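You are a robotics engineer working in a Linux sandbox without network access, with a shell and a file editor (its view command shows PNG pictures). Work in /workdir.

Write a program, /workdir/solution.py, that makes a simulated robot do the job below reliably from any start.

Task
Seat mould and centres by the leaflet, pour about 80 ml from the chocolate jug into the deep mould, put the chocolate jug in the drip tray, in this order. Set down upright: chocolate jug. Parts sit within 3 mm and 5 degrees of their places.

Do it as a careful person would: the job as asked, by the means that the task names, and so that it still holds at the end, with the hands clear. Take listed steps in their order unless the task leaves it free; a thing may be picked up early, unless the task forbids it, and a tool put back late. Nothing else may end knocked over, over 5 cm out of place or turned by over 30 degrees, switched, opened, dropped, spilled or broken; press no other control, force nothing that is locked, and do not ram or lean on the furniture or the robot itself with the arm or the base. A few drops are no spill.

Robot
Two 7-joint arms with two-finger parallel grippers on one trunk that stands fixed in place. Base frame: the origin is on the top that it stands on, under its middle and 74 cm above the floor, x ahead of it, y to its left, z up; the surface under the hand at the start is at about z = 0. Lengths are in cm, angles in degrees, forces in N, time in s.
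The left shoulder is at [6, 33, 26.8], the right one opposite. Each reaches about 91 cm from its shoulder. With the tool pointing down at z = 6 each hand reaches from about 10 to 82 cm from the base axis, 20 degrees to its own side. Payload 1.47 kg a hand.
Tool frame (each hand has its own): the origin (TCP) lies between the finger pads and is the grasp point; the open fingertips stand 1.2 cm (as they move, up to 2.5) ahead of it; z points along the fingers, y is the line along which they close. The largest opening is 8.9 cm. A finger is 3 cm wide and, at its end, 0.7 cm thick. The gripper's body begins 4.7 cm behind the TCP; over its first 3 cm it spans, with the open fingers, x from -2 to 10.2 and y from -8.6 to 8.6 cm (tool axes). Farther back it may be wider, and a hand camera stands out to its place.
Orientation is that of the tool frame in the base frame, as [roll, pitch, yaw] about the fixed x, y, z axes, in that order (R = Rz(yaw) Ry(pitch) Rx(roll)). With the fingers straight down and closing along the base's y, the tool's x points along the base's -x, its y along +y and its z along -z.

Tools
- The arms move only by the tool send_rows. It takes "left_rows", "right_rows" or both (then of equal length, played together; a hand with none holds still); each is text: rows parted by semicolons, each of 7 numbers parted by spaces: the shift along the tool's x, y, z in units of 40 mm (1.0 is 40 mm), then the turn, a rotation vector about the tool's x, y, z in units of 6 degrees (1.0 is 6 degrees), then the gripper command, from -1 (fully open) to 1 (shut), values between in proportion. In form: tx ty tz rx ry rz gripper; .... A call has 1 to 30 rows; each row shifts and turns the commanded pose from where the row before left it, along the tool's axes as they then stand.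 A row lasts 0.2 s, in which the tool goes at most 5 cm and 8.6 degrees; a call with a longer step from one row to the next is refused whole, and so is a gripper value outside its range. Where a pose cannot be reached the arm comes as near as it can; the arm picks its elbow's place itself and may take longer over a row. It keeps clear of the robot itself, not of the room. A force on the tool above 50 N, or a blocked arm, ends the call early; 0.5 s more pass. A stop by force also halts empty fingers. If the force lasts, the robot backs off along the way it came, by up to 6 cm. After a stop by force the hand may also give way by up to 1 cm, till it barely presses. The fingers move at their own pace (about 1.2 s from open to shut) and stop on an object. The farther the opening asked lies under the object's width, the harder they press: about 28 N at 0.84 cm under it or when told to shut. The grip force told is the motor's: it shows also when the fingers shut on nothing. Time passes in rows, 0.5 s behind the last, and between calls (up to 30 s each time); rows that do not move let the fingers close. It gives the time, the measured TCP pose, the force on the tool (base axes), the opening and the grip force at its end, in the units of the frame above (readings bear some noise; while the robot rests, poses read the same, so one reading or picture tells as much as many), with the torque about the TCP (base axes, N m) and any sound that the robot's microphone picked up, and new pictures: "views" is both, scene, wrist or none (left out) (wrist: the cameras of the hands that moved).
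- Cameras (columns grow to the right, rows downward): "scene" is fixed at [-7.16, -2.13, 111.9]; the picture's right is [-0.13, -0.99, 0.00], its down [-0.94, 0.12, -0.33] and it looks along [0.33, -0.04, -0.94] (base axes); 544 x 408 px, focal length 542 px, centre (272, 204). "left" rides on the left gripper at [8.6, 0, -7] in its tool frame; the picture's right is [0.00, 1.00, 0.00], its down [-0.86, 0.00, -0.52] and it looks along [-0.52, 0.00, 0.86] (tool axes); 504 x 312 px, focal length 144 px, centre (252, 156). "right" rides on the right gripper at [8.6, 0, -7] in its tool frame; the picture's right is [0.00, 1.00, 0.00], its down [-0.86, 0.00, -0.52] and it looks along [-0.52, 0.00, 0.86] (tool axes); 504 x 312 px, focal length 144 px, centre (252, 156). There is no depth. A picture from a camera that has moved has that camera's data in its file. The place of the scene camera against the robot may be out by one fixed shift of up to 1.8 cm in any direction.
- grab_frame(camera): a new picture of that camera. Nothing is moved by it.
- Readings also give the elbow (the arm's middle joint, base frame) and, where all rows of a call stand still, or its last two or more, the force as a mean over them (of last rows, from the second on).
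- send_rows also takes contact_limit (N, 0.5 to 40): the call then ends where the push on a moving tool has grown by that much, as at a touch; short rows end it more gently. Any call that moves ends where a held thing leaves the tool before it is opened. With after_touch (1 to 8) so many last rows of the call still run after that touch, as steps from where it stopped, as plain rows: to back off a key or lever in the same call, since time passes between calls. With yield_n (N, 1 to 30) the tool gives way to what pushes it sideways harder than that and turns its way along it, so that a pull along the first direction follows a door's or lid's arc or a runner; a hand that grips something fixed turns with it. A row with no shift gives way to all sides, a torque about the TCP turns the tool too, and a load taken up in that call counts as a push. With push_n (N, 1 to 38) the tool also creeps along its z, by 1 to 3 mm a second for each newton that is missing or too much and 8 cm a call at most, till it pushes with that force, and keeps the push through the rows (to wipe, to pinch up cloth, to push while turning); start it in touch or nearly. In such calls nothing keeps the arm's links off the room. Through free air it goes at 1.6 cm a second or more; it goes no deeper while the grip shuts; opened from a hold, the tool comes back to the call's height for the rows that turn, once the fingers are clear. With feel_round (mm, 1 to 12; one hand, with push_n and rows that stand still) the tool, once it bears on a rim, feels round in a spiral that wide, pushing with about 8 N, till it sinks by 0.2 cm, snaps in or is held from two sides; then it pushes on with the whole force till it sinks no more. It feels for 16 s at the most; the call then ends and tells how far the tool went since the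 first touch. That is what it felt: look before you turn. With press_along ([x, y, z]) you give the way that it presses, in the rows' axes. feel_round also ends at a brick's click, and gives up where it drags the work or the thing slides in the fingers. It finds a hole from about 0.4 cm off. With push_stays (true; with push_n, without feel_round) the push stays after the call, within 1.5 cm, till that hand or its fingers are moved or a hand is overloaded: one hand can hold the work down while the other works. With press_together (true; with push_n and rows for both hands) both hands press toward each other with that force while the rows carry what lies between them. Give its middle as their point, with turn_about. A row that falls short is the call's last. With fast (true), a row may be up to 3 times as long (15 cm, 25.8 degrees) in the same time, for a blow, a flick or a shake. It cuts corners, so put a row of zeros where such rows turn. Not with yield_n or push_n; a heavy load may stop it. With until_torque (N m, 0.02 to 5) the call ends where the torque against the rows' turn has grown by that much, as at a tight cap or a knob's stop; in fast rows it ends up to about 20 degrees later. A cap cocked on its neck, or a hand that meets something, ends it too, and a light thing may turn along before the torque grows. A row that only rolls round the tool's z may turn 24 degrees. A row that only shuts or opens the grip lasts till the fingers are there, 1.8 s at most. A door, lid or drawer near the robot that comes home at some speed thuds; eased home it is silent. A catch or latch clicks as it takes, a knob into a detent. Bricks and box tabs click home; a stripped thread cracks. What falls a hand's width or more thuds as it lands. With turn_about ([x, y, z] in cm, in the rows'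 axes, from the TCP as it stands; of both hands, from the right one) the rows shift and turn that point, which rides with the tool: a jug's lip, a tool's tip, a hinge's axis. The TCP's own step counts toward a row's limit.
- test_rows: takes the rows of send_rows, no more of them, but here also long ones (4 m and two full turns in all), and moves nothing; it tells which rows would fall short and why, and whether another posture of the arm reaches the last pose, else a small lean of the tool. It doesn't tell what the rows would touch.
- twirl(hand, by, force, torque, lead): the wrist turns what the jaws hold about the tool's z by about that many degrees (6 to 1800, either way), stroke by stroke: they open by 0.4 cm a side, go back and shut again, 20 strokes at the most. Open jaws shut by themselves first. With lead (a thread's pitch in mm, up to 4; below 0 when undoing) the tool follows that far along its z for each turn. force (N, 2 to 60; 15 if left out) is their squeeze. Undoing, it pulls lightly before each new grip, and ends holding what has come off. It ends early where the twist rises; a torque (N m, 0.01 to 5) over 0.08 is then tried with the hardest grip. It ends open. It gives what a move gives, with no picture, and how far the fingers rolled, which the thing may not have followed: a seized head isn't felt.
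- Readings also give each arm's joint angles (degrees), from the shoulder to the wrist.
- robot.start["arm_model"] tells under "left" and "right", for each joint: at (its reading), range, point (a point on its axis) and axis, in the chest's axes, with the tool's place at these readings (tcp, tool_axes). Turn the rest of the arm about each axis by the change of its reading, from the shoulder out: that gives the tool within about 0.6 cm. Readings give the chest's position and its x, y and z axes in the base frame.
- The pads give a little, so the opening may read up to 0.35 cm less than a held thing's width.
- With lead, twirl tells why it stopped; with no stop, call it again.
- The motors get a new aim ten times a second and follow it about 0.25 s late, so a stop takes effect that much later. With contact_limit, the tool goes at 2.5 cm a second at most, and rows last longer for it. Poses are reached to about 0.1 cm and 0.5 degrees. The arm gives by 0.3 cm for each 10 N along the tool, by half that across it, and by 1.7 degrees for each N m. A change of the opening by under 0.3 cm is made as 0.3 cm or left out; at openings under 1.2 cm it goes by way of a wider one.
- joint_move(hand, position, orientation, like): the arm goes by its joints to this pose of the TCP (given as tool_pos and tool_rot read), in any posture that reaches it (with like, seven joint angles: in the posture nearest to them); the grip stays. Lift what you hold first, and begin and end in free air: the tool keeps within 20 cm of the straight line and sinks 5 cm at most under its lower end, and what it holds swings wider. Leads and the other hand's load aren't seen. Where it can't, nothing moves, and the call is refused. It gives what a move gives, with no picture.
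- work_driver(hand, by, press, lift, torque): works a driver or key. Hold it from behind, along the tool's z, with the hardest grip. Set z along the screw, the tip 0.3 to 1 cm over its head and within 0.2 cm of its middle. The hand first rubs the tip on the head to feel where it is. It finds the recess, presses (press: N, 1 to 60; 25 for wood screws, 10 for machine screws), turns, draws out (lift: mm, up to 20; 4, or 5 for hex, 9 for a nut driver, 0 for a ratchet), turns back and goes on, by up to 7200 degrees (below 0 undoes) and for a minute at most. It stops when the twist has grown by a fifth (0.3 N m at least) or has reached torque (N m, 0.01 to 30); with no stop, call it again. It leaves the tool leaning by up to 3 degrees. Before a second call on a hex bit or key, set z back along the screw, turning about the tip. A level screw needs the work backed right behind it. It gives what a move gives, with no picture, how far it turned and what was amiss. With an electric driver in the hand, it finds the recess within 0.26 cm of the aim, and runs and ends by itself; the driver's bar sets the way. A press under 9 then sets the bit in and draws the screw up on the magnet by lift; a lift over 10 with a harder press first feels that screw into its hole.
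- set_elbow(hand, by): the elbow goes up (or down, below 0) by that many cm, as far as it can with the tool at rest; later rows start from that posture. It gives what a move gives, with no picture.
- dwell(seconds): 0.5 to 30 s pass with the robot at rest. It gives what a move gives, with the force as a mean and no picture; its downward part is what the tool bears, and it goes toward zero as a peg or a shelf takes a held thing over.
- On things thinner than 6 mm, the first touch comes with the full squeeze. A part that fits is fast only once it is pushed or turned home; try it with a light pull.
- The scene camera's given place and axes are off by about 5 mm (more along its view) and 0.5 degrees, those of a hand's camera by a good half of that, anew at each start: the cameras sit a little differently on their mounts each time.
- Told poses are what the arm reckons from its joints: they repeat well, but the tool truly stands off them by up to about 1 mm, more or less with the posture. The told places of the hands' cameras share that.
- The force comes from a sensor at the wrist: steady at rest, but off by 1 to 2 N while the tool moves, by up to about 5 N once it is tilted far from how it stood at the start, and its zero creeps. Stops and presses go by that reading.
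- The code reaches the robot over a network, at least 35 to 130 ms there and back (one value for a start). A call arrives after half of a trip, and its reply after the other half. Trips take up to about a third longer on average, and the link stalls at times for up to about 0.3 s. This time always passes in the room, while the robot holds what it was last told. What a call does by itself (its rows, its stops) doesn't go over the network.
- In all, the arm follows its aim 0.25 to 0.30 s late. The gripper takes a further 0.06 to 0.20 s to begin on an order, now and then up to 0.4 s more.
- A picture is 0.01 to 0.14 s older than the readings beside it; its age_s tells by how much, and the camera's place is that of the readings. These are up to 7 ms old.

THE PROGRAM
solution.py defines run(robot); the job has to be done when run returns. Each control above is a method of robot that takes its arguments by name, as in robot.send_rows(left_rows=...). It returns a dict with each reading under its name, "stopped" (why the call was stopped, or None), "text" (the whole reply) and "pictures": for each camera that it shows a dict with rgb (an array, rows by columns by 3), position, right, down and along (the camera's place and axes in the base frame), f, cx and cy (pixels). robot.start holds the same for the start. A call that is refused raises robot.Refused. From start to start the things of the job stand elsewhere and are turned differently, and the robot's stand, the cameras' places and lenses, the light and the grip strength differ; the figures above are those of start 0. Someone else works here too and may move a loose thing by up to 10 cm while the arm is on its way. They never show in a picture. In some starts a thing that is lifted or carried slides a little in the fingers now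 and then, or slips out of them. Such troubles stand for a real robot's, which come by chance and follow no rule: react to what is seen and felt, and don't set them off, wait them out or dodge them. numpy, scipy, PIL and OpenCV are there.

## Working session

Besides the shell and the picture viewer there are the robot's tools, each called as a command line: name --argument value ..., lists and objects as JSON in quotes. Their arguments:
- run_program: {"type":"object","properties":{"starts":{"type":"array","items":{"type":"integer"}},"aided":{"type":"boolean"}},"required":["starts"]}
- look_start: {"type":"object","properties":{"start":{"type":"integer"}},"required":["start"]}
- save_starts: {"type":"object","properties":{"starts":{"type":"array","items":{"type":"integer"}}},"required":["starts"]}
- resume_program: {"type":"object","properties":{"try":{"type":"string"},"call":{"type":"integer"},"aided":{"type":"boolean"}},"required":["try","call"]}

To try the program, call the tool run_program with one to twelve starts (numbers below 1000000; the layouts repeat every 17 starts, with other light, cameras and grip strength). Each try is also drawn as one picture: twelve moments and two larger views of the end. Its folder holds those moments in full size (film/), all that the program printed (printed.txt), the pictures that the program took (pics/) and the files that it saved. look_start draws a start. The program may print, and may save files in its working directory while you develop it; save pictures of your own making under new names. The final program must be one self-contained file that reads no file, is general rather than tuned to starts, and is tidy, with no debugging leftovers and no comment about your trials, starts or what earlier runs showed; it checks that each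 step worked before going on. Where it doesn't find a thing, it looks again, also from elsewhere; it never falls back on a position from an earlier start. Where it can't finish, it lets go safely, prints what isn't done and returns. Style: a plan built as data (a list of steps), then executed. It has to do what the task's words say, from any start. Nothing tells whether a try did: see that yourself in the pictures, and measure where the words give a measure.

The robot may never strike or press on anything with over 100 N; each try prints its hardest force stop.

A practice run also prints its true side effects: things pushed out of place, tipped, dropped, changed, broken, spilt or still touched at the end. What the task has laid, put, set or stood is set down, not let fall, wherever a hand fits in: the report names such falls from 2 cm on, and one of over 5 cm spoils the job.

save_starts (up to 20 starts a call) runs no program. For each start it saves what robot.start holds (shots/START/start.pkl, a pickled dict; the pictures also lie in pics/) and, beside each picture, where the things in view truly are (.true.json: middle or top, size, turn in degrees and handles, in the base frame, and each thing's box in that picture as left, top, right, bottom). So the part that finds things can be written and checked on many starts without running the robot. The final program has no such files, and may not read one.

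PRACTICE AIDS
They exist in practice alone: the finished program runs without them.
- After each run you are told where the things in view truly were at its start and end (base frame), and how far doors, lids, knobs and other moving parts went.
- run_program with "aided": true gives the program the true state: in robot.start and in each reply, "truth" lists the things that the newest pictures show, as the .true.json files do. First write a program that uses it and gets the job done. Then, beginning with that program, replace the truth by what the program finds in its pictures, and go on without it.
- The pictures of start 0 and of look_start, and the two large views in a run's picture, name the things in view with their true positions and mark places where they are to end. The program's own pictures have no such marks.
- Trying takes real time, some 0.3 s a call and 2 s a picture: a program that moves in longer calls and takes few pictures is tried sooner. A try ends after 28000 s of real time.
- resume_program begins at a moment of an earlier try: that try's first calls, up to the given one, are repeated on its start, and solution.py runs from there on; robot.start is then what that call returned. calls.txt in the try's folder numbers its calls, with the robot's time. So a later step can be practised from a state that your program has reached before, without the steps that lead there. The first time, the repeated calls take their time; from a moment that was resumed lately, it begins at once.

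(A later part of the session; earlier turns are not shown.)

```bash
cd /workdir; cat src/00_head.py src/10_geometry.py src/20_things.py
```

```text
"""Makes a batch of chocolates with a two-armed robot.

The mould and the centres are seated as the leaflet shows, chocolate is poured
over them, and the jug is stood in the drip tray. Everything is found with the
hand cameras. Lengths are in cm, angles in degrees, forces in N, volumes in ml.
"""

import itertools
from collections import Counter
from contextlib import suppress
from dataclasses import dataclass, replace
from functools import cached_property

import cv2
import numpy as np
from scipy.ndimage import map_coordinates
from scipy.optimize import brentq, least_squares
from scipy.spatial.transform import Rotation


class Setback(Exception):
    """An attempt did not work out."""


class Blocked(Setback):
    """A move was given up before it began."""
# ---------------------------------------------------------------- geometry

X, Y, Z = np.eye(3)


def turn(axis, angle):
    """Rotation matrices about unit axes; both arguments may be batches."""
    axis = np.asarray(axis, float)
    angle = np.radians(np.asarray(angle, float))[..., None, None]
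    cross = np.cross(np.eye(3), axis[..., None, :])
    return np.eye(3) + np.sin(angle) * cross + (1 - np.cos(angle)) * (cross @ cross)


def spin(vector):
    """The rotation matrix of a rotation vector."""
    return Rotation.from_rotvec(vector, degrees=True).as_matrix()


def length(v):
    return np.linalg.norm(v, axis=-1)


def unit(v):
    return np.asarray(v, float) / np.maximum(length(v), 1e-9)[..., None]


def dot(a, b):
    return (a * b).sum(-1)


def wrap(angle, period=360.0):
    return (angle + period / 2) % period - period / 2


def toward(heading):
    """The level unit vector (or vectors) of a heading."""
    angle = np.radians(heading)
    return np.stack([np.cos(angle), np.sin(angle), 0 * angle], -1)


def bearing(v):
    return float(np.degrees(np.arctan2(v[1], v[0])))


def at_height(point, z):
    return np.array([point[0], point[1], z], float)


def apart(a, b):
    """The level distance between two points."""
    return float(np.hypot(a[0] - b[0], a[1] - b[1]))


def angle_about(axis, a, b):
    """The turn about an axis that brings a nearest to b."""
    return np.degrees(np.arctan2(dot(axis, np.cross(a, b)), dot(a, b) - dot(axis, a) * dot(axis, b)))


def turns_giving(axis, a, b, value):
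    """Both turns of a about an axis after which a . b equals value; nan where there is none."""
    fixed = dot(axis, a) * dot(axis, b)
    size = np.hypot(dot(axis, np.cross(a, b)), dot(a, b) - fixed)
    with np.errstate(invalid="ignore", divide="ignore"):
        spread = np.degrees(np.arccos((value - fixed) / size))
    middle = angle_about(axis, a, b)
    return np.stack([middle + spread, middle - spread])


@dataclass(frozen=True, eq=False)
class Frame:
    """A rigid placement: an origin and axes (the columns of rot)."""

    pos: np.ndarray
    rot: np.ndarray

    @staticmethod
    def level(pos, yaw):
        return Frame(np.asarray(pos, float), turn(Z, yaw))

    @property
    def yaw(self):
        return bearing(self.rot[:, 0])

    @property
    def tilt(self):
        return float(np.degrees(np.arccos(np.clip(self.rot[2, 2], -1, 1))))

    def out(self, points):
        return np.asarray(points, float) @ self.rot.T + self.pos

    def into(self, points):
        return (np.asarray(points, float) - self.pos) @ self.rot

    def __matmul__(self, other):
        return Frame(self.out(other.pos), self.rot @ other.rot)

    def inverse(self):
        return Frame(-self.pos @ self.rot, self.rot.T)

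    def nudged(self, change):
        """Shifted by change[:3] and turned by change[3:], both in its own axes."""
        return self @ Frame(change[:3], spin(change[3:]))


ORIGIN = Frame.level(np.zeros(3), 0)


@dataclass(frozen=True, eq=False)
class Pose:
    """A tool pose whose fingers close along a level line.

    The camera's side faces `heading`. At pitch 0 the fingers point down; a
    positive pitch swings them toward the heading, with the camera on top.
    """

    pos: np.ndarray
    heading: float
    pitch: float = 0.0

    @staticmethod
    def of(frame):
        heading = bearing(frame.rot[:, 1]) + 90
        along = frame.rot[:, 2]
        return Pose(frame.pos, heading, float(np.degrees(np.arctan2(along @ toward(heading), -along[2]))))

    @cached_property
    def frame(self):
        return Frame(self.pos, turn(Z, self.heading) @ np.diag([1.0, -1.0, -1.0]) @ turn(Y, self.pitch))

    def moved(self, shift):
        return replace(self, pos=self.pos + shift)

    def raised(self, by):
        return self.moved(by * Z)

    def backed(self, by):
        return self.moved(-by * self.frame.rot[:, 2])


def pose_with(point, place, heading, pitch=0.0):
    """The pose that has a point given in tool axes at a place."""
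    place = np.asarray(place, float)
    return Pose(place - Pose(np.zeros(3), heading, pitch).frame.out(point), heading, pitch)


class Kinematics:
    """One arm's joints, from the robot's own model of them."""

    def __init__(self, start, hand):
        model = start["arm_model"][hand]
        chest, origin = np.array(start["chest axes"]), np.array(start["chest position"])
        self.zero = np.array(model["at"])
        self.low, self.high = np.array(model["range"]).T
        self.point = np.array(model["point"]) @ chest + origin
        self.axis = unit(np.array(model["axis"]) @ chest)
        self.tcp = np.array(model["tcp"]) @ chest + origin
        self.rot = Rotation.from_matrix((np.array(model["tool_axes"]) @ chest).T).as_matrix()
        self.shoulder = self.point[0]
        self.side = np.sign(self.shoulder[1])

    def chain(self, q):
        """For a batch of postures: the joints' and the TCP's places, and how each link is turned."""
        rots, places = [np.tile(np.eye(3), (len(q), 1, 1))], [np.tile(self.shoulder, (len(q), 1))]
        for j, link in enumerate(np.diff([*self.point, self.tcp], axis=0)):
            rots.append(rots[-1] @ turn(self.axis[j], q[:, j] - self.zero[j]))
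            places.append(places[-1] + rots[-1] @ link)
        return np.stack(places, 1), np.stack(rots[1:], 1)

    def tools(self, q):
        places, rots = self.chain(q)
        return [Frame(place, rot @ self.rot) for place, rot in zip(places[:, 7], rots[:, 6])]

    def links(self, q):
        """Centres of spheres of LINK_RADIUS that cover the arm; its elbow and wrist stand out on the outer side."""
        places, rots = self.chain(q)
        top, elbow, wrist = places[:, 2], places[:, 3], places[:, 4]
        elbow_out, wrist_out = (self.side * rots[:, j] @ self.axis[j] for j in (3, 5))
        fore = rots[:, 4] @ (self.axis[4] * np.sign(self.axis[4] @ (self.point[4] - self.point[3])))
        return np.stack([top, elbow, elbow + 8 * elbow_out, wrist - 26 * fore + 7 * elbow_out, wrist - 18 * fore,
                         wrist - 9 * fore + 4.5 * wrist_out, wrist + 5.5 * wrist_out, wrist], 1)

    def track(self, q, frames):
        """The postures that the arm goes through in rows: it moves its joints as little as it can."""
        postures = []
        for frame in frames:
            for _ in range(2):
                places, rots = (part[0] for part in self.chain(q[None]))
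                axes = np.einsum("jab,jb->ja", rots, self.axis)
                rates = np.hstack([np.radians(np.cross(axes, places[7] - places[:7])), axes]).T
                miss = Rotation.from_matrix(frame.rot @ (rots[6] @ self.rot).T).as_rotvec(degrees=True)
                q = q + np.linalg.lstsq(rates, np.r_[frame.pos - places[7], miss], rcond=1e-3)[0]
            postures.append(q)
        return np.array(postures)

    def postures(self, tool):
        """Postures that give a tool frame, sampled more finely near the easiest and where the upper arm is upright."""
        coarse = self.solve(tool, np.arange(self.low[6], self.high[6], 3.0))
        if not len(coarse):
            return coarse
        middles = coarse[[self.strain(coarse).argmin(), abs(coarse[:, 1]).argmin()], 6]
        return np.concatenate([coarse, self.solve(tool, np.add.outer(middles, np.arange(-3, 3, 0.2)).ravel())])

    def solve(self, tool, last_joint):
        """All postures within the joints' ranges that give a tool frame, for some angles of the last joint."""
        a, elbow, wrist = self.axis, self.point[3], self.point[5]
        d7 = last_joint - self.zero[6]
        whole = tool.rot @ self.rot.T
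        six = whole @ turn(a[6], -d7)
        reach = tool.pos + whole @ (self.point[6] - self.tcp) + six @ (wrist - self.point[6]) - self.shoulder
        fore, upper = wrist - elbow, elbow - self.shoulder
        d4 = turns_giving(a[3], fore, upper, (dot(reach, reach) - fore @ fore - upper @ upper) / 2)
        d4 = np.where(abs(wrap(d4[0] + self.zero[3] - 100)) < abs(wrap(d4[1] + self.zero[3] - 100)), *d4)
        bend = turn(a[3], d4)
        line, aim = unit(upper + bend @ fore), unit(reach)
        normal = unit(np.cross(line, aim))
        swing = turn(normal, angle_about(normal, line, aim))
        three = turn(aim, turns_giving(aim, swing @ bend @ a[4], six @ a[5], a[4] @ a[5])) @ swing
        rest = np.swapaxes(three @ bend, -1, -2) @ six
        d5 = angle_about(a[4], a[5], rest @ a[5])
        d6 = angle_about(a[5], a[4], turn(a[4], -d5) @ rest @ a[4])
        d2 = turns_giving(a[1], a[2], a[0], dot(three @ a[2], a[0]))
        d1 = angle_about(a[0], turn(a[1], d2) @ a[2], three @ a[2])
        d3 = angle_about(a[2], a[1], turn(a[1], -d2) @ turn(a[0], -d1) @ three @ a[1])
        q = np.stack(np.broadcast_arrays(d1, d2, d3, d4, d5, d6, d7), -1).reshape(-1, 7) + self.zero
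        middle = (self.low + self.high) / 2
        q = wrap(q - middle) + middle
        return q[self.slack(q).min(1, initial=np.inf) > 5]

    def slack(self, q):
        return np.minimum(q - self.low, self.high - q)

    def strain(self, q):
        """How far postures are from an easy one: elbow up, no joint near its end, arm neither stretched nor folded."""
        return ((q[..., 2] / 70) ** 2 + (q[..., 4] / 90) ** 2 + (q[..., 6] / 150) ** 4
                + 2 * np.exp(-self.slack(q) / 10).sum(-1)
                + np.exp((35 - q[..., 3]) / 10) + np.exp((q[..., 3] - 170) / 4))
# ---------------------------------------------------------------- the things and the hand


@dataclass(frozen=True)
class Prism:
    """A rounded rectangle about (x, y), drawn out from low to high; a cylinder if the corners take up the sides."""

    long: float
    wide: float
    low: float
    high: float
    corner: float = 0.0
    x: float = 0.0
    y: float = 0.0

    @property
    def core(self):
        return np.array([self.long, self.wide]) / 2 - self.corner

    def distance(self, points):
        """Signed distance from the surface, negative inside."""
        over = abs(points[..., :2] - (self.x, self.y)) - self.core
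        side = length(np.maximum(over, 0)) + np.minimum(over.max(-1), 0) - self.corner
        cap = np.maximum(self.low - points[..., 2], points[..., 2] - self.high)
        return np.hypot(np.maximum(side, 0), np.maximum(cap, 0)) + np.minimum(np.maximum(side, cap), 0)

    def outline(self, step):
        """Points round the rectangle at z = 0, anticlockwise, and their outward normals."""
        corners = np.array([[1, -1], [1, 1], [-1, 1], [-1, -1], [1, -1]]) * self.core
        points, headings = [], []
        for side, (a, b) in enumerate(zip(corners, corners[1:])):
            straight, bent = round(length(b - a) / step), round(self.corner * np.pi / 2 / step)
            points += [a + (b - a) * (i + 0.5) / straight for i in range(straight)] + [b] * bent
            headings += [90.0 * side] * straight + [90 * (side + (i + 0.5) / bent) for i in range(bent)]
        normals = toward(np.array(headings))
        return np.pad(np.array(points) + (self.x, self.y), ((0, 0), (0, 1))) + self.corner * normals, normals

    def skin(self, step):
        """Points on the lower and upper edge."""
        points = self.outline(step)[0]
        return np.concatenate([points + self.low * Z, points + self.high * Z])


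def cylinder(radius, low, high):
    return Prism(2 * radius, 2 * radius, low, high, radius)


@dataclass(eq=False)
class Thing:
    name: str
    frame: Frame
    parts: tuple

    @cached_property
    def radius(self):
        return max(length(np.array([abs(p.x) + p.long / 2, abs(p.y) + p.wide / 2, max(-p.low, p.high)]))
                   for p in self.parts)

    def distance(self, points):
        local = self.frame.into(points)
        return np.min([part.distance(local) for part in self.parts], 0)


TABLE = "table"
CENTRE = cylinder(1.05, -1.0, 1.0)
BOARD = Prism(22.0, 17.0, 0.0, 0.8, 0.3)
TRAY = Prism(12.0, 10.0, 0.0, 1.35, 2.0)
TRAY_FLOOR = 0.4
CARRIER = Prism(25.0, 17.0, 0.0, 0.55)
CARRIER_BARS = Prism(21.4, 14.0, 0.0, 1.4)
MOULD = Prism(19.8, 12.0, 0.0, 1.9)
MOULD_SQUASH = 0.86  # its width in a firm grip, as a share
MOULD_TABS = Prism(23.8, 3.5, 1.6, 1.9, 1.0)
MOULD_REST = Prism(19.4, 12.0, 0.0, 2.0)
CAVITY = Prism(3.8, 2.8, 0.35, 1.5)
CAVITIES = {(row, column): replace(CAVITY, x=4.6 * (column - 1.5), y=3.6 * (1 - row))
            for row in range(3) for column in range(4)}
JUG = cylinder(2.85, 0.0, 8.5)
JUG_BORE, JUG_FLOOR, SPOUT_LENGTH = 2.75, 0.1, 0.84
JUG_SPOUT = Prism(2.0, 2.0, 7.0, 8.5, 1.0, x=2.7)
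JUG_HANDLE = Prism(3.6, 0.8, 2.4, 7.8, x=-4.6)
SHEET = Prism(42.0, 29.7, -0.1, 0.0, y=14.85)
SHEET_LEAN = Frame(np.zeros(3), turn(X, 61))
DRAWING_SCALE = 0.555  # of the leaflet's view from above
STEP_ICONS = ((-3.9, 19.4), (6.1, 19.6), (-24.1, 6.3))  # from the middle of that view
SHEET_STAND = Prism(42.0, 29.7, -14.0, 0.0, y=14.85)
WALL = Prism(60.0, 400.0, 0.0, 200.0, x=30.0)
TRUNK = (cylinder(5.2, 0, 8), Prism(17.4, 6.2, 7.8, 10.6, 0.5, x=-1.5), Prism(20.0, 5.0, 10, 110, 2.0, x=-8.0))
ARM_BASE = (cylinder(6.6, 0, 2), cylinder(5.2, 0, 32))

MOULD_WALLS = (replace(MOULD, high=CAVITY.high),
               *(replace(MOULD, wide=0.4, y=side * 5.8) for side in (1, -1)),
               *(replace(MOULD_TABS, long=2.4, x=side * 10.7) for side in (1, -1)),
               *(replace(MOULD, long=0.4, x=side * 9.7) for side in (1, -1)))
PARTS = {"board": (BOARD,), "tray": (TRAY,), "carrier": (CARRIER, CARRIER_BARS), "mould": MOULD_WALLS,
         "jug": (JUG, JUG_SPOUT, JUG_HANDLE), "leaflet": (SHEET_STAND,)}

LINK_RADIUS = 5.0
FULL_OPENING = 8.89
FINGER_WIDTH = 3.0
CAMERA_PLACE = np.array([8.6, 0.0, -7.0])
SIGHT_LINE = turn(Y, -10) @ Z


def fingertip(opening):
    """How far the fingertips stand ahead of the TCP."""
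    return float(np.interp(opening, [0.0, 2.0, 3.2, 4.4, 5.7, FULL_OPENING], [2.53, 2.54, 2.49, 2.38, 2.18, 1.25]))


def grid(xs, ys, zs, *rest):
    return np.array([(*point, *rest) for point in itertools.product(xs, ys, zs)], float)


def hand_spheres(opening):
    """Spheres (x, y, z, radius) in tool axes that cover the hand; those of the bulky parts include a margin."""
    tip, inner = fingertip(opening), opening / 2
    across = np.linspace(-FINGER_WIDTH / 2, FINGER_WIDTH / 2, 5)
    finger = np.concatenate([grid(across, [inner, inner + 0.7], [tip, tip - 0.9], 0.0),
                             grid(across[::2], [inner + 0.1, inner + 1.2], [tip - 2.0, tip - 3.4], 0.1),
                             grid([-0.8, 0.8], [inner + 1.5], [tip - 5.0], 1.3),
                             grid([-0.6, 0.6], [inner / 2 + 4.0], [-4.6], 1.6)])
    return np.concatenate([finger, finger * [1, -1, 1, 1],
                           grid([0], np.linspace(-6.6, 6.6, 7), [-7.0], 2.7),
                           [(8.6, 0, -7.2, 2.9), (7.0, 0, -10.0, 2.0), (5.5, 0, -13.0, 2.0)],
                           grid([0], [-2.5, 2.5], [-10.5], 4.0),
                           grid([0], [0], [-15.0, -19.0, -24.0], LINK_RADIUS)])
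```

```bash
cd /workdir; cat src/40_arms.py
```

```text
# ---------------------------------------------------------------- the arms

TRAVEL_ROOM, WIDE_BERTH = 1.0, 3.5  # the least gap round a moving hand, and the gap that an empty one tries to keep
LINK_ROOM = 0.8
HOVER = 4.0
SHOULDER_UP = -np.eye(7)[1]
MOST_EFFORT = 3.0
STEADY, GENTLE, SLOW, CREEP = (2.0, 6.0), (1.0, 4.0), (0.45, 1.2), (0.18, 1.0)  # cm and degrees a row


def as_path(poses):
    """Poses as the lines (x, y, z, heading, pitch) of an array."""
    path = np.array([[*pose.pos, pose.heading, pose.pitch] for pose in poses])
    path[:, 3] = np.unwrap(path[:, 3], period=360)
    return path


def paced(path, pace):
    """The poses along a path in equal steps of at most pace = (cm, degrees), without its start."""
    steps = np.diff(path, axis=0)
    marks = np.cumsum([0, *np.maximum(length(steps[:, :3]) / pace[0], length(steps[:, 3:]) / pace[1]) + 1e-6])
    stops = np.linspace(0, marks[-1], int(marks[-1]) + 2)[1:]
    lines = np.stack([np.interp(stops, marks, column) for column in path.T], 1)
    return [Pose(line[:3], *line[3:]) for line in lines]


def frames_of(poses):
    return [pose.frame for pose in poses]


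def detours(start, goal):
    """Lists of poses by which to go from one pose to another: directly, then up, across and down."""
    yield [start, goal]
    top = max(start.pos[2], goal.pos[2])
    for height in [top] + [height for height in (10, 15, 23, 37) if height > top + 1]:
        raised = [replace(pose, pos=at_height(pose.pos, height)) for pose in (start, goal) if height > pose.pos[2] + 0.5]
        if raised:
            yield [start, *raised, goal]


class Arm:
    """One arm with its hand and camera."""

    def __init__(self, rig, hand):
        self.rig, self.hand = rig, hand
        self.model = Kinematics(rig.robot.start, hand)
        self.camera = Camera()
        self.asked = FULL_OPENING
        self.held, self.hold, self.origin = None, None, None
        self.home = Pose(self.model.shoulder * Y + (48, 0, 37), 0.0, 10.0)
        postures = self.model.postures(self.home.frame)
        self.parked = np.concatenate([self.model.links(postures[[self.model.strain(postures).argmin()]])[0],
                                      self.home.frame.out(grid([0], [-5, 5], [-3, -10]))])

    # What the arm knows

    def reading(self, name):
        return self.rig.readings[f"{self.hand}_{name}"]

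    @property
    def frame(self):
        rot = Rotation.from_euler("xyz", self.reading("tool_rot"), degrees=True).as_matrix()
        return Frame(np.array(self.reading("tool_pos")), rot)

    @property
    def pose(self):
        return Pose.of(self.frame)

    @property
    def posture(self):
        return np.array(self.reading("joint angles"))

    def azimuth(self, point):
        return bearing(point - self.model.shoulder)

    def twist(self, pose):
        return wrap(pose.heading - self.azimuth(pose.pos))

    def unhandiness(self, point):
        return abs(apart(point, self.model.shoulder) - 45) / 25 + 0.4 * (self is not self.rig.active)

    # What it could do

    def rooms(self, frames, opening=None, touching=()):
        """The gap round the hand at each frame: as it is, with what it holds, or else empty at that opening."""
        spheres = hand_spheres(self.asked if opening is None else opening)
        if self.held and opening is None:
            load = self.hold.out(np.concatenate([part.skin(0.8) for part in self.held.parts]))
            spheres = np.concatenate([spheres, np.pad(load, ((0, 0), (0, 1)))])
        points = np.array([frame.out(spheres[:, :3]) for frame in frames])
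        return (self.rig.gaps(points, (self.held, *touching)) - spheres[:, 3]).min(1)

    def room(self, frames, opening=None, touching=()):
        return self.rooms(frames, opening, touching).min()

    @property
    def berth(self):
        return TRAVEL_ROOM if self.held else WIDE_BERTH

    def clears(self, frames, berth):
        """Whether a way keeps a gap round the hand, as far as its ends allow."""
        rooms, places = self.rooms(frames), np.array([frame.pos for frame in frames])
        allowed = [rooms[end] - 0.1 + 0.2 * length(places - places[end]) for end in (0, -1)]
        return all(rooms >= np.min(allowed, 0).clip(max=berth))

    def link_room(self, postures):
        """The least gap round the arm in each of some postures, also from the other arm at its home."""
        links = self.model.links(postures)
        between = length(links[..., None, :] - self.rig.other(self).parked).min(-1) - LINK_RADIUS
        return np.minimum(self.rig.gaps(links, (self.held,)), between).min(-1) - LINK_RADIUS

    def links_clear(self, postures):
        """Whether the arm keeps its distance through some postures, as far as the first allows."""
        rooms = self.link_room(postures)
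        return rooms.min() > min(LINK_ROOM, rooms[0] - 0.1)

    def easiest(self, pose, near=None):
        """The easiest posture for a pose that keeps the arm clear, and its effort: infinite if there is none."""
        postures = self.model.postures(pose.frame)
        efforts = self.model.strain(postures)
        postures, efforts = postures[efforts < MOST_EFFORT], efforts[efforts < MOST_EFFORT]
        if not len(postures):
            return None, np.inf
        room = self.link_room(postures)
        efforts = np.where(room > LINK_ROOM + 0.3, efforts + ramp(room, 4.0, LINK_ROOM), np.inf)
        best = (efforts + (0 if near is None else (abs(postures - near).max(1) / 200) ** 2)).argmin()
        return postures[best], efforts[best]

    def effort(self, *poses):
        """How awkward the worst of some poses is for this arm."""
        worst = 0.0
        for pose in poses:
            worst = max(worst, self.easiest(pose)[1]) if worst < np.inf else worst
        return worst

    def toil(self, pose, opening, touching=(), least=0.03):
        """How awkward and how tight it is to come down on a pose with the empty hand; infinite if it cannot be done."""
        room = self.room(frames_of([pose.raised(by) for by in (0, 1.5, HOVER)]), opening, touching)
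        return self.effort(pose, pose.raised(HOVER)) + 1.5 * ramp(room, 0.9, 0) if room > least else np.inf

    def can_follow(self, poses, posture):
        """Whether rows from a posture through some poses keep the joints off their ends and the arm off everything."""
        postures = np.vstack([posture, self.model.track(posture, frames_of(poses))])
        return (self.model.slack(postures[1:]).min() > 4 and abs(np.diff(postures, axis=0)).max() < 30
                and self.model.strain(postures[1:]).max() < MOST_EFFORT + 2 and self.links_clear(postures))

    def posture_for(self, pose, then=(), near=None):
        """An easy posture for a pose from which rows can go on through some more; None if there is none."""
        poses = [pose, *paced(as_path([pose, *then]), STEADY)]
        for back in (poses[:1], poses[::-1]):
            posture, effort = self.easiest(back[0], near)
            if effort < np.inf:
                posture = self.model.track(posture, frames_of(back))[-1]
                if self.can_follow(poses, posture):
                    return posture
        return None

    def can_swing(self, a, b, widest, berth):
        """Whether, between two postures, the arm and the hand keep clear and a jug stays level."""
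        postures = np.linspace(a, b, int(abs(a - b).max() / 2) + 3)
        frames = self.model.tools(postures)
        if self.held and self.held.name == "jug" and max((frame @ self.hold).tilt for frame in frames) > 20:
            return False
        return (self.stray(a, b) < widest and self.model.slack(b).min() > 4 and self.links_clear(postures)
                and self.clears(frames, berth))

    def stray(self, a, b):
        """How far the tool leaves its straight way between two postures; sinking under it counts fourfold."""
        places = self.model.chain(np.linspace(a, b, 21))[0][:, 7]
        return max(length(places - np.linspace(places[0], places[-1], 21)).max(),
                   4 * (places[[0, -1], 2].min() - places[:, 2].min()))

    # Moving in rows

    def rows(self, poses):
        frames = [self.frame] + frames_of(poses)
        steps = [a.inverse() @ b for a, b in zip(frames, frames[1:])]
        return [[*step.pos / 4, *Rotation.from_matrix(step.rot).as_rotvec(degrees=True) / 6] for step in steps]

    def send(self, rows, **options):
        grip = 1 - 2 * self.asked / FULL_OPENING
        text = "; ".join(" ".join(f"{value:.5f}" for value in (*row, grip)) for row in rows)
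        return self.rig.call("send_rows", **{f"{self.hand}_rows": text}, **options)["stopped"]

    def play(self, poses, **options):
        """Goes through poses, one a row, and returns why it stopped early, if it did."""
        for first in range(0, len(poses), 29):
            stopped = self.send(self.rows(poses[first:first + 29]) + [[0] * 6], **options)
            if stopped:
                return stopped
        return None

    def confirm(self, goal, stopped):
        if stopped or length(self.frame.pos - goal.pos) > 1.0:
            raise Setback(f"the {self.hand} arm did not get through: {stopped or 'it fell short'}")

    def follow(self, path, pace):
        poses = paced(path, pace)
        self.confirm(poses[-1], self.play(poses))

    def line(self, goal, pace=STEADY):
        self.follow(as_path([self.pose, goal]), pace)

    def rise(self, by, pace=STEADY):
        self.line(self.pose.raised(by), pace)

    def feel(self, goal, limit, creep=1.8):
        """Goes down to a pose, the last stretch very slowly, until it meets that force; returns whether it did."""
        start = self.pose
        brink = goal.raised(np.clip(start.pos[2] - goal.pos[2], 0, creep))
        poses = paced(as_path([start, brink]), SLOW) + paced(as_path([brink, goal]), CREEP)
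        return bool(self.play(poses, contact_limit=limit))

    def settle(self, goal):
        """Makes up for what the arm has missed a pose by."""
        for _ in range(3):
            if apart(self.frame.pos, goal.pos) > 0.04:
                self.line(goal, CREEP)

    def sweep(self, start, goal, bulge=0.0):
        """A path between two poses that bulges to its left by so much, with the hand turning evenly on the arm."""
        shares = np.linspace(0, 1, 25)[:, None]
        left = unit(np.cross(Z, goal.pos - start.pos))
        points = start.pos + shares * (goal.pos - start.pos) + bulge * np.sin(np.pi * shares) * left
        heading = np.unwrap([self.azimuth(point) for point in points], period=360)
        heading += np.linspace(self.twist(start), self.twist(goal), 25)
        return np.column_stack([points, heading, np.linspace(start.pitch, goal.pitch, 25)])

    def row_way(self, goal, then=(), ceiling=np.inf):
        """The legs of the lowest clear way in rows to a pose, from which they can go on; None if there is none."""
        start = self.pose
        bulges = [bulge for bulge in (0, 5, -5, 10, -10, 16, -16, 24, -24) if abs(bulge) <= apart(start.pos, goal.pos)]
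        ways = [stops for stops in detours(start, goal) if max(stop.pos[2] for stop in stops) < ceiling]
        onward = paced(as_path([goal, *then]), STEADY)
        for stops, bulge, late in itertools.product(ways, bulges, range(1 + (abs(goal.pitch - start.pitch) > 30))):
            if late:
                arrival = next(i for i, stop in enumerate(stops) if i and apart(stop.pos, goal.pos) < 0.01)
                stops = [*stops[:arrival], replace(stops[arrival], pitch=start.pitch), *stops[arrival:]]
            legs = [self.sweep(a, b, bulge) for a, b in zip(stops, stops[1:])]
            poses = paced(np.concatenate(legs), (1.2, 5.0))
            if self.clears(frames_of([start, *poses]), self.berth) and self.can_follow(poses + onward, self.posture):
                return legs
        return None

    # Moving by the joints

    def swing(self, posture):
        """Goes into a posture; a wide swing is made in halves."""
        if self.stray(self.posture, posture) > 16:
            self.swing((self.posture + posture) / 2)
            return self.swing(posture)
        goal = self.model.tools(posture[None])[0]
        orientation = Rotation.from_matrix(goal.rot).as_euler("xyz", degrees=True)
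        reply = self.rig.call("joint_move", hand=self.hand, position=goal.pos.tolist(),
                              orientation=orientation.tolist(), like=posture.tolist())
        self.confirm(goal, reply["stopped"])

    def routes(self, goal, then):
        """Lists of postures by which the arm might swing to a pose, the lowest and shortest first."""
        start = self.pose
        *halfway, heading, pitch = self.sweep(start, goal)[12]
        ways = list(detours(start, goal))
        ways += [[start, Pose(at_height(halfway, z), heading, pitch), goal] for z in (15, 25, 37)]
        ways += [[*out, *back[1:]] for out in detours(start, self.home) for back in detours(self.home, goal)]
        for stops in ways:
            postures = [self.posture]
            for stop in stops[1:]:
                postures.append(self.posture_for(stop, then if stop is goal else (), postures[-1]))
                if postures[-1] is None:
                    break
            else:
                yield postures
                if len(postures) == 2:
                    a, b = postures
                    yield from ([a, a + lift, b + lift, b] for lift in np.outer((15, 30), SHOULDER_UP))

    def joint_way(self, goal, then=()):
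        """The postures of a clear way by the joints to a pose, for choice without wide swings; None if there is none."""
        limits = (16, self.berth), (40, self.berth), (40, TRAVEL_ROOM)
        for (widest, berth), routes in zip(limits, itertools.tee(self.routes(goal, then), len(limits))):
            for postures in routes:
                if all(self.can_swing(a, b, widest, berth) for a, b in zip(postures, postures[1:])):
                    return postures[1:]
        return None

    # Getting somewhere

    def travel(self, goal, then=(), pace=STEADY):
        """Goes to a pose in free air: for choice in rows, which keep a load level, or by the joints if there is none."""
        means = [(self.joint_way, self.swing), (self.row_way, lambda leg: self.follow(leg, pace))]
        for plan, move in means[::-1 if self.held else 1]:
            way = plan(goal, then)
            if way:
                for part in way:
                    move(part)
                return
        raise Blocked(f"the {self.hand} arm finds no clear way to {np.round(goal.pos)}")

    def go(self, goal, then=(), pace=STEADY):
        self.rig.give_way_to(self)
        self.travel(goal, then, pace)

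    def withdraw(self):
        """Rises until the hand and its load are in free air."""
        rooms = self.rooms([self.pose.raised(by).frame for by in range(14)])
        height = np.argmax(rooms > min(self.berth + 0.2, rooms.max() - 0.05))
        if height:
            self.rise(height, GENTLE)

    def go_home(self):
        if length(self.frame.pos - self.home.pos) > 1:
            try:
                self.travel(self.home)
            except Blocked:
                self.rise(8)
                self.travel(self.home)

    # The hand and its camera

    def grip(self, opening):
        if opening != self.asked:
            self.asked = opening
            self.send([[0] * 6])

    def squeeze(self):
        """The grip force; a small one is read several times."""
        forces = [self.reading("grasp_force")]
        while np.mean(forces) < 1.0 - 0.2 * len(forces) and len(forces) < 4:
            self.rig.dwell(0.5)
            forces.append(self.reading("grasp_force"))
        return np.mean(forces)

    def is_gripping(self):
        return self.reading("opening") > 1.2 and self.squeeze() > 0.18

    def take(self, thing):
        """Notes that a thing rides with the hand, as it now stands to it."""
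        if thing is not self.held:
            self.origin = self.pose
        self.held, self.hold = thing, self.frame.inverse() @ thing.frame

    def let_go(self, opening):
        self.held = None
        self.grip(opening)

    def look(self):
        picture = self.rig.call("grab_frame", camera=self.hand)["pictures"][self.hand]
        return View(picture, self.camera, self.frame, self.reading("opening"))


class Rig:
    """The robot, its latest readings and the things round it."""

    def __init__(self, robot):
        self.robot, self.readings = robot, dict(robot.start)
        self.arms = [Arm(self, "left"), Arm(self, "right")]
        self.active, self.chosen = None, Counter()
        self.things = []
        self.fixtures = [Thing("trunk", ORIGIN, TRUNK)]
        self.fixtures += [Thing("arm base", Frame.level(at_height(arm.model.shoulder, 0), 0), ARM_BASE)
                          for arm in self.arms]

    def call(self, control, **arguments):
        try:
            reply = getattr(self.robot, control)(**arguments)
        except self.robot.Refused as refusal:
            raise Blocked(f"{control} was refused: {refusal}") from None
        self.readings.update(reply)
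        for arm in self.arms:
            if arm.held:
                arm.held.frame = arm.frame @ arm.hold
        return reply

    def dwell(self, seconds):
        self.call("dwell", seconds=seconds)

    def gaps(self, points, touching=()):
        """How far points are from the table, the fixtures and all things but those that may be touched."""
        gaps = np.full(points.shape[:-1], np.inf) if TABLE in touching else points[..., 2]
        low, high = points.reshape(-1, 3).min(0), points.reshape(-1, 3).max(0)
        for thing in self.things + self.fixtures:
            near = length(thing.frame.pos - np.clip(thing.frame.pos, low, high)) < thing.radius + 10
            if near and thing not in touching:
                gaps = np.minimum(gaps, thing.distance(points))
        return gaps

    def other(self, arm):
        return self.arms[arm is self.arms[0]]

    def give_way_to(self, arm):
        """Sends the other arm home before this one works."""
        self.other(arm).go_home()
        self.active = arm

    def observe(self, point, distance, heading=None, pitch=10.0, arms=None):
        """Looks at a point from about that distance, heading and pitch; at pitch 10 straight from above."""
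        options = []
        for arm, farther, turned, tipped in itertools.product(arms or self.arms, (0, 6, 14), range(-180, 180, 20),
                                                              (0, -15, 15, 30)):
            facing = turned + (arm.azimuth(point) if heading is None else heading)
            pose = pose_with(CAMERA_PLACE + (distance + farther) * SIGHT_LINE, point, facing, pitch + tipped)
            cost = farther / 3 + abs(tipped) / 10 + abs(turned) / (150 if heading is None else 40)
            options.append((cost + arm.unhandiness(point), arm, pose))
        feasible = ((arm, pose) for _, arm, pose in sorted(options, key=lambda option: option[0])
                    if arm.room([pose.frame]) > TRAVEL_ROOM + 0.5 and arm.effort(pose) < 1.6)
        for arm, pose in itertools.islice(feasible, 6):
            with suppress(Blocked):
                arm.go(pose)
                return arm.look()
        raise Blocked(f"no hand can look at {np.round(point)}")

    def choose(self, options):
        """The cheapest of some (cost, arm, pose, ...); one that was chosen before counts as dearer each time."""
        def key(option):
            _, arm, pose = option[:3]
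            return arm.hand, *np.round([*pose.pos / 2, pose.heading % 360 / 30, pose.pitch / 10])

        options = [option for option in options if option[0] < np.inf]
        if not options:
            return None
        best = min(options, key=lambda option: option[0] + 0.6 * self.chosen[key(option)])
        self.chosen[key(best)] += 1
        return best[1:]
```

```bash
cd /workdir; cat src/50_bench.py src/55_handling.py src/60_mould.py
```

```text
# ---------------------------------------------------------------- what is on the table

OVERLOOKS = ((48, 33, 0, 10), (46, 12, -15, -12), (62, 14, -10, 30))  # x, y, heading and pitch of the left hand
LEAST_SUPPORT = {"carrier": 0.7, "board": 0.6, "tray": 0.55, "mould": 0.5, "jug": 0.5}
SEATED = Frame.level(CARRIER.high * Z, 0)  # the mould, in the carrier's axes


def seat(cavity):
    """Where the middle of a centre belongs, in the mould's axes."""
    pocket = CAVITIES[cavity]
    return np.array([pocket.x, pocket.y, pocket.low - CENTRE.low])


class Bench(Rig):
    """The robot with all that it has found and done."""

    def __init__(self, robot):
        super().__init__(robot)
        self.table, self.recipe, self.views = None, [], []
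        self.seated, self.mould_in_doubt = {}, False
        self.first_fill = None

    def __getitem__(self, name):
        return next(thing for thing in self.things if thing.name == name)

    @property
    def centres(self):
        return [thing for thing in self.things if thing.name in LOOKS]

    def screens(self, thing):
        """The things that may hide part of a thing."""
        return [other for other in self.things if other is not thing and other.name in ("mould", "jug", *LOOKS)
                and other.distance(thing.frame.pos) < thing.radius + 5]

    def floor(self, points):
        """The height of what a centre would stand on."""
        heights = np.zeros(points.shape[:-1])
        for name, part in (("board", BOARD), ("carrier", CARRIER), ("mould", replace(MOULD, high=CAVITY.high))):
            frame = self[name].frame
            heights = np.where(flat_distance([part], frame.into(points)) < 0, frame.pos[2] + part.high, heights)
        in_cavity = flat_distance(CAVITIES.values(), self["mould"].frame.into(points)) < 0
        return heights - in_cavity * (CAVITY.high - CAVITY.low)

    def free_places(self, near, clearance, but=None):
        """Places on the bare table with so much room round them, the nearest first."""
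        points = grid(range(12, 80, 3), range(-60, 61, 3), [0.0])
        inside = flat_distance(self.table.parts, self.table.frame.into(points)) < -clearance - 2
        points = points[inside & (self.gaps(points + 0.5 * Z, (TABLE, but)) > clearance)]
        return points[length(points - at_height(near, 0)).argsort()]

    # Looking for things

    def overview(self):
        views = []
        for arm in self.arms:
            for x, y, heading, pitch in OVERLOOKS:
                side = arm.model.side
                with suppress(Blocked):
                    arm.go(Pose(np.array([x, side * y, arm.home.pos[2]]), side * heading, pitch))
                    views.append(arm.look())
        return views

    def lookouts(self, distance, near):
        """Views of one part of the table after another."""
        points = grid(range(14, 100, 22), range(-55, 56, 22), [0.0])
        points = points[self.table.distance(points) < 1]
        for point in points[length(points - near).argsort()]:
            with suppress(Blocked):
                yield self.observe(point, distance)

    def find(self, name, views):
        """Where on the table a thing is; while some views do not show it, more are taken from elsewhere."""
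        views, lookouts = list(views), self.lookouts(42, self.table.frame.pos)
        while True:
            chart = Chart(views[-8:])
            frame = spot(name, chart, self.table.distance(chart.points) < 0.01)
            if frame:
                return frame
            views.append(next(lookouts, None))
            if views[-1] is None:
                raise Setback(f"the {name} is nowhere to be seen")

    def measure(self, thing, views, ways=LEVEL, reaches=(6, 3, 2)):
        """Corrects a thing's frame from some views and returns whether they bear it out."""
        squashed = thing.name == "mould" and any(arm.held is thing for arm in self.arms)
        shape = SHAPES["held mould" if squashed else thing.name]
        found = fit(shape, thing.frame, views, ways, reaches, self.screens(thing))
        if found.support < LEAST_SUPPORT[thing.name] or found.count < 30:
            return False
        thing.frame = found.frame
        return True

    def locate(self, name, distance=22.0):
        """Looks at a thing from above, wherever it has got to, measures it and returns the view."""
        thing = self[name]
        for farther in (0, 0, 12, None, 0):
            if farther is None:
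                self.move(thing, self.find(name, self.overview()))
                continue
            aim = at_height(thing.frame.pos, SIGNS[name].height)
            view = self.observe(aim, distance + farther)
            frame = spot(name, Chart.around([view], aim, 28, 0.4))
            if frame:
                self.move(thing, frame)
                ways = FREE if name == "mould" else LEVEL
                if apart(frame.pos, aim) < 4 and self.measure(thing, [view], ways, (8, 5, 3, 2)):
                    return view
        raise Setback(f"the {name} cannot be made out")

    @staticmethod
    def move(thing, frame):
        """Notes a rough new place; all but the jug look the same when turned half round."""
        yaw = thing.frame.yaw + wrap(frame.yaw - thing.frame.yaw, 360 if thing.name == "jug" else 180)
        thing.frame = Frame.level(at_height(frame.pos, thing.frame.pos[2]), yaw)

    # Keeping count of the centres

    def notice_centres(self, chart):
        """Adds the centres that a chart newly shows, forgets loose ones that it lacks, and returns its blobs."""
        allowed = self.table.distance(chart.points) < 0.01
        for thing in self.things + self.fixtures:
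            if thing.name not in (*LOOKS, "board", "carrier", "tray", "mould"):
                allowed &= thing.distance(chart.points + 2 * Z) > (3.0 if thing.name == "jug" else 0.6)
        blobs = list(chart.centres(allowed))
        unseen = chart.points[np.isnan(chart.layer(green, 2.0))]
        for centre in self.centres:
            place = at_height(centre.frame.pos, 0)
            in_view = (length(place - chart.points.mean((0, 1))) < 0.3 * chart.step * len(chart.points)
                       and length(unseen - place).min(initial=9) > 1.5)
            there = any(kind == centre.name and apart(blob, place) < 2.0 for kind, blob in blobs)
            if in_view and not there and centre not in self.seated.values():
                self.things.remove(centre)
        for kind, blob in blobs:
            if all(apart(blob, centre.frame.pos) > 2.2 + 0.6 * (kind == centre.name) for centre in self.centres):
                self.things.append(Thing(kind, Frame.level(at_height(blob, self.floor(blob) + 1), 0), (CENTRE,)))
        return blobs

    def loose_centre(self, kind):
        """The unseated centre of a kind that is nearest to the mould; if none is known, the table is searched."""
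        mould = self["mould"].frame.pos
        lookouts = self.lookouts(26, mould)
        while True:
            loose = [centre for centre in self.centres if centre.name == kind and centre not in self.seated.values()]
            if loose:
                return min(loose, key=lambda centre: apart(centre.frame.pos, mould))
            view = next(lookouts, None)
            if view is None:
                raise Setback(f"no {kind} centre is left to be seen")
            self.notice_centres(Chart.around([view], view.frame.pos, 20, 0.3))

    def refit(self, centre, views):
        """Fits a centre again at the height and in the attitude that it is thought to have."""
        shape = SHAPES["standing centre" if centre.frame.tilt < 3 else "centre"]
        return fit(shape, centre.frame, views, sliding(centre.frame), (4, 2.5, 2), self.screens(centre))

    def study(self, centre):
        """Finds out exactly where and how a centre stands or lies, and returns the views that show it."""
        view = self.observe(centre.frame.pos, 17)
        blobs = self.notice_centres(Chart.around([view], centre.frame.pos, 14, 0.25))
        blobs = [blob for kind, blob in blobs if kind == centre.name and apart(blob, centre.frame.pos) < 2.0]
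        if not blobs:
            self.things = [thing for thing in self.things if thing is not centre]
            raise Setback(f"the {centre.name} centre is no longer where it was")
        blob = min(blobs, key=lambda blob: apart(blob, centre.frame.pos))
        centre.frame = Frame.level(at_height(blob, self.floor(blob) + 1), 0)
        standing = self.refit(centre, [view])
        reach = 0.9 if self["mould"].distance(blob) < 2 else 2.0
        floors = self.floor(standing.frame.pos + reach * toward(np.arange(0, 360, 30)))
        lying = max((fit(SHAPES["centre"], frame, [view], ROLLING, (3, 2)) for frame in lying_at(centre.frame.pos)),
                    key=lambda found: found.support)
        if standing.support > max(0.7, lying.support + 0.1) and np.ptp(floors) < 0.1:
            centre.frame = standing.frame
            return [view]

        views = [view]
        for turned in (0, 90):
            along = bearing(lying.frame.rot[:, 2]) + turned
            heading = self.active.azimuth(blob) + wrap(along - self.active.azimuth(blob), 180)
            with suppress(Blocked):
                views.append(self.observe(centre.frame.pos, 16, heading, 45))
        best = max((fit(SHAPES["centre"], frame, views, ROUND, (4, 3, 2, 2), self.screens(centre))
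                    for frame in (standing.frame, *lying_at(lying.frame.pos))), key=lambda found: found.support)
        if best.support < 0.55:
            raise Setback(f"the {centre.name} centre cannot be made out")
        place, axis = best.frame.pos, best.frame.rot[:, 2] * np.sign(best.frame.rot[2, 2])
        lean, rest = np.degrees(np.arccos(axis[2])), self.floor(place) + 1
        if abs(place[2] - rest) < 0.4 and lean < 10:
            centre.frame = Frame.level(at_height(place, rest), 0)
            centre.frame = self.refit(centre, views).frame
        elif abs(place[2] - rest) < 0.4 and lean > 78:
            centre.frame = leaning(at_height(place, rest), bearing(axis), 90)
        else:
            centre.frame = leaning(place, bearing(axis), lean)
        return views


def leaning(place, heading, lean):
    return Frame(place, turn(Z, heading) @ turn(Y, lean))


def lying_at(place):
    return [leaning(place, heading, 90) for heading in range(0, 180, 30)]


def survey(bench):
    """Finds the table, a wall by it and everything on it."""
    views = [arm.look() for arm in bench.arms]
    for arm in bench.arms:
        arm.go_home()
    views += bench.overview()
    chart = Chart(views)
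    bench.table = chart.table()
    bench.fixtures = [thing for thing in bench.fixtures if thing.name != "wall"] + list(chart.walls(bench.table))
    bench.things = []
    for name in SIGNS:
        bench.things.append(Thing(name, bench.find(name, views), PARTS[name]))
    bench["leaflet"].frame @= SHEET_LEAN
    mould = bench["mould"]
    bench.things.append(Thing("rest", mould.frame, (MOULD_REST,)))
    mould.frame @= Frame.level(MOULD_REST.high * Z, 0)
    bench.notice_centres(Chart(views, step=0.4))
    bench.views = views


def calibrate_camera(bench, arm):
    """Learns how a camera sits on its hand by looking at the carrier from three sides."""
    carrier = bench["carrier"]
    views = [bench.observe(carrier.frame.pos, distance, arm.azimuth(carrier.frame.pos) + twist, pitch, [arm])
             for twist, distance, pitch in ((-90, 25, 10), (0, 21, 25), (90, 25, 10))]
    bench.move(carrier, bench.find("carrier", views))
    found = calibrate(SHAPES["carrier"], carrier.frame, views)
    if found.support < 0.85:
        arm.camera.error = np.zeros(6)
        raise Setback("the carrier's outline is not clear")
    carrier.frame = found.frame
    bench.views += views


def study_leaflet(bench):
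    sheet, views = bench["leaflet"].frame, []
    bench.measure(bench["board"], bench.views)
    for aim, distance, turned in (((6, 17, 0), 30, 0), ((8, 21, 0), 24, 20), ((0, 10, 0), 26, -20)):
        views.append(bench.observe(sheet.out(aim), distance, sheet.yaw + 90 + turned, 55))
        for some in (views[-1:], views):
            with suppress(Setback):
                bench.recipe = read_leaflet(some, sheet)
                return
    bench["leaflet"].frame = bench.find("leaflet", bench.overview()) @ SHEET_LEAN
    raise Setback("the leaflet cannot be read")
# ---------------------------------------------------------------- handling any thing

CARRYING_HEIGHT = 4.2  # of a load's underside: just clear of the centres
OPENINGS = {"mould": 5.6, "jug": FULL_OPENING, **dict.fromkeys(LOOKS, 3.4)}


def underside(thing, frame):
    return min(frame.out(part.skin(0.4))[:, 2].min() for part in thing.parts)


def holding_at(frame, hold):
    """The pose in which a hand with some hold has its load at a frame."""
    return Pose.of(frame @ hold.inverse())


def aloft(arm, pose):
    """The pose straight above another in which the load is at carrying height."""
    return pose.raised(max(CARRYING_HEIGHT - underside(arm.held, pose.frame @ arm.hold), 1.5))


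def check_grip(arm):
    if not arm.is_gripping():
        raise Setback(f"the {arm.held.name} is not in the {arm.hand} hand")


def lift(arm):
    arm.line(aloft(arm, arm.pose), GENTLE)
    check_grip(arm)


def bring(arm, pose):
    """Takes the load to carrying height above a pose."""
    arm.go(aloft(arm, pose), [pose], STEADY if arm.held.name in LOOKS else GENTLE)
    check_grip(arm)


def lower(arm, pose, force=4.0, leeway=0.7):
    """Lowers the load until it is borne, which has to be at about that pose."""
    light = arm.held.name in LOOKS
    touched = arm.feel(pose.raised(-0.03 if light else -0.6), force)
    if arm.frame.pos[2] > pose.pos[2] + leeway or not (touched or light):
        raise Setback(f"the {arm.held.name} did not come to rest where it should")


def set_down(arm, pose):
    bring(arm, pose)
    lower(arm, pose)
    arm.let_go(OPENINGS[arm.held.name])
    arm.withdraw()


def resting_poses(bench, arm, thing, hold, pitch, clearance, twists):
    """A few poses in which a hand could set a thing down on a handy free place, the nearest first."""
    places = [place for place in bench.free_places(thing.frame.pos, clearance, thing)
              if 32 < apart(place, arm.model.shoulder) < 62]
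    poses = (pose_with(hold.pos, place, arm.azimuth(place) + twist, pitch)
             for place, twist in itertools.product(places[:90:3], twists))
    poses = (pose.raised(-underside(thing, pose.frame @ hold)) for pose in poses)
    opening = OPENINGS[thing.name]
    return list(itertools.islice((pose for pose in poses if arm.room([pose.frame], opening, (thing, TABLE)) > TRAVEL_ROOM
                                  and arm.toil(pose, opening, (thing,)) < 2.8), 16))


def handiest(arm, poses):
    """The first of some poses to which the load can be carried without going high."""
    low = (pose for ceiling in (11, 16) for pose in poses if arm.row_way(aloft(arm, pose), [pose], ceiling))
    return next(low, poses[0])


def recover(bench):
    """After a setback: puts what is still held back where it came from and frees the hands."""
    for arm in bench.arms:
        thing = arm.held
        if thing and arm.is_gripping():
            with suppress(Setback):
                arm.withdraw()
                set_down(arm, arm.origin)
        if arm.held and arm.is_gripping():
            with suppress(Setback):
                arm.feel(arm.pose.raised(-underside(thing, thing.frame) - 0.3), 3.0)
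        with suppress(Setback):
            if arm.held:
                arm.let_go(OPENINGS[thing.name])
                rest = bench.floor(thing.frame.pos) + 1 if thing.name in LOOKS else 0.0
                thing.frame = Frame.level(at_height(thing.frame.pos, rest), thing.frame.yaw)
            arm.withdraw()
# ---------------------------------------------------------------- the mould


def mould_grip(mould, turned, pitch):
    """Astride the two long dividers, just short of the middle, with the fingertips on the cavities' floor."""
    heading, slant = mould.yaw + turned, np.radians(pitch)
    height = CAVITY.low + 0.55 * np.cos(slant) + FINGER_WIDTH / 2 * np.sin(slant)
    place = mould.out(height * Z - 2.15 * toward(turned))
    return pose_with((0, 0, fingertip(OPENINGS["mould"]) - 0.55), place, heading, pitch)


def mould_seat(bench, turned):
    return bench["carrier"].frame @ SEATED @ Frame.level(np.zeros(3), turned)


def mould_is_seated(bench, view):
    mould = bench["mould"]
    if not bench.measure(bench["carrier"], [view]):
        return False
    off = mould_seat(bench, 0).inverse() @ mould.frame
    if apart(off.pos, (0, 0)) > 0.22 or abs(off.pos[2]) > 0.35 or abs(wrap(off.yaw, 180)) > 2 or off.tilt > 2:
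        return False
    mould.frame = Frame.level(at_height(mould.frame.pos, CARRIER.high), mould.frame.yaw)
    return True


def mould_ways(bench):
    mould = bench["mould"]
    touching = (mould, bench["carrier"], bench["rest"], TABLE)
    for arm, turned, pitch in itertools.product(bench.arms, (0, 180), (0, 10, 20)):
        grip = mould_grip(mould.frame, turned, pitch)
        toil = arm.toil(grip, OPENINGS["mould"], touching) + pitch / 12
        for seat_turned in (0, 180) if toil < np.inf else ():
            goal = mould_grip(mould_seat(bench, seat_turned), turned, pitch)
            twisting = abs(arm.twist(goal) - arm.twist(grip)) / 100
            yield toil + arm.toil(goal, OPENINGS["mould"], touching) + twisting, arm, grip, turned, seat_turned


def measure_hold(bench, arm, ways):
    """Looks how the mould or the jug sits in the hand and returns the view."""
    view = arm.look()
    if not bench.measure(arm.held, [view], ways, (14, 8, 5, 3, 2)):
        raise Setback(f"the {arm.held.name} does not sit in the hand as it should")
    arm.take(arm.held)
    return view


def seat_mould(bench):
    mould = bench["mould"]
    if mould_is_seated(bench, bench.locate("mould")):
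        return
    bench.locate("carrier", 26)
    way = bench.choose(mould_ways(bench))
    if not way:
        raise Setback("the mould is out of reach")
    arm, grip, turned, seat_turned = way
    arm.grip(OPENINGS["mould"])
    arm.go(grip.raised(HOVER + 1), [grip])
    expected = mould.frame
    if not bench.measure(mould, [arm.look()]) or apart(mould.frame.pos, expected.pos) > 0.6:
        raise Setback("the mould has moved")
    grip = mould_grip(mould.frame, turned, grip.pitch)
    if not arm.feel(grip.raised(-0.5), 3.0, 2.4) or arm.frame.pos[2] > grip.pos[2] + 0.5:
        raise Setback("the fingers did not find the cavities' floor")
    arm.rise(0.22, CREEP)
    arm.grip(0.0)
    arm.take(mould)
    lift(arm)
    measure_hold(bench, arm, FREE)

    seat_frame = mould_seat(bench, seat_turned)
    bring(arm, holding_at(seat_frame, arm.hold))
    measure_hold(bench, arm, FREE)
    lower(arm, holding_at(seat_frame, arm.hold), 7.0, 1.1)
    arm.let_go(OPENINGS["mould"])
    arm.rise(HOVER, GENTLE)
    if not mould_is_seated(bench, bench.locate("mould")):
        raise Setback("the mould does not sit squarely on the carrier")
```

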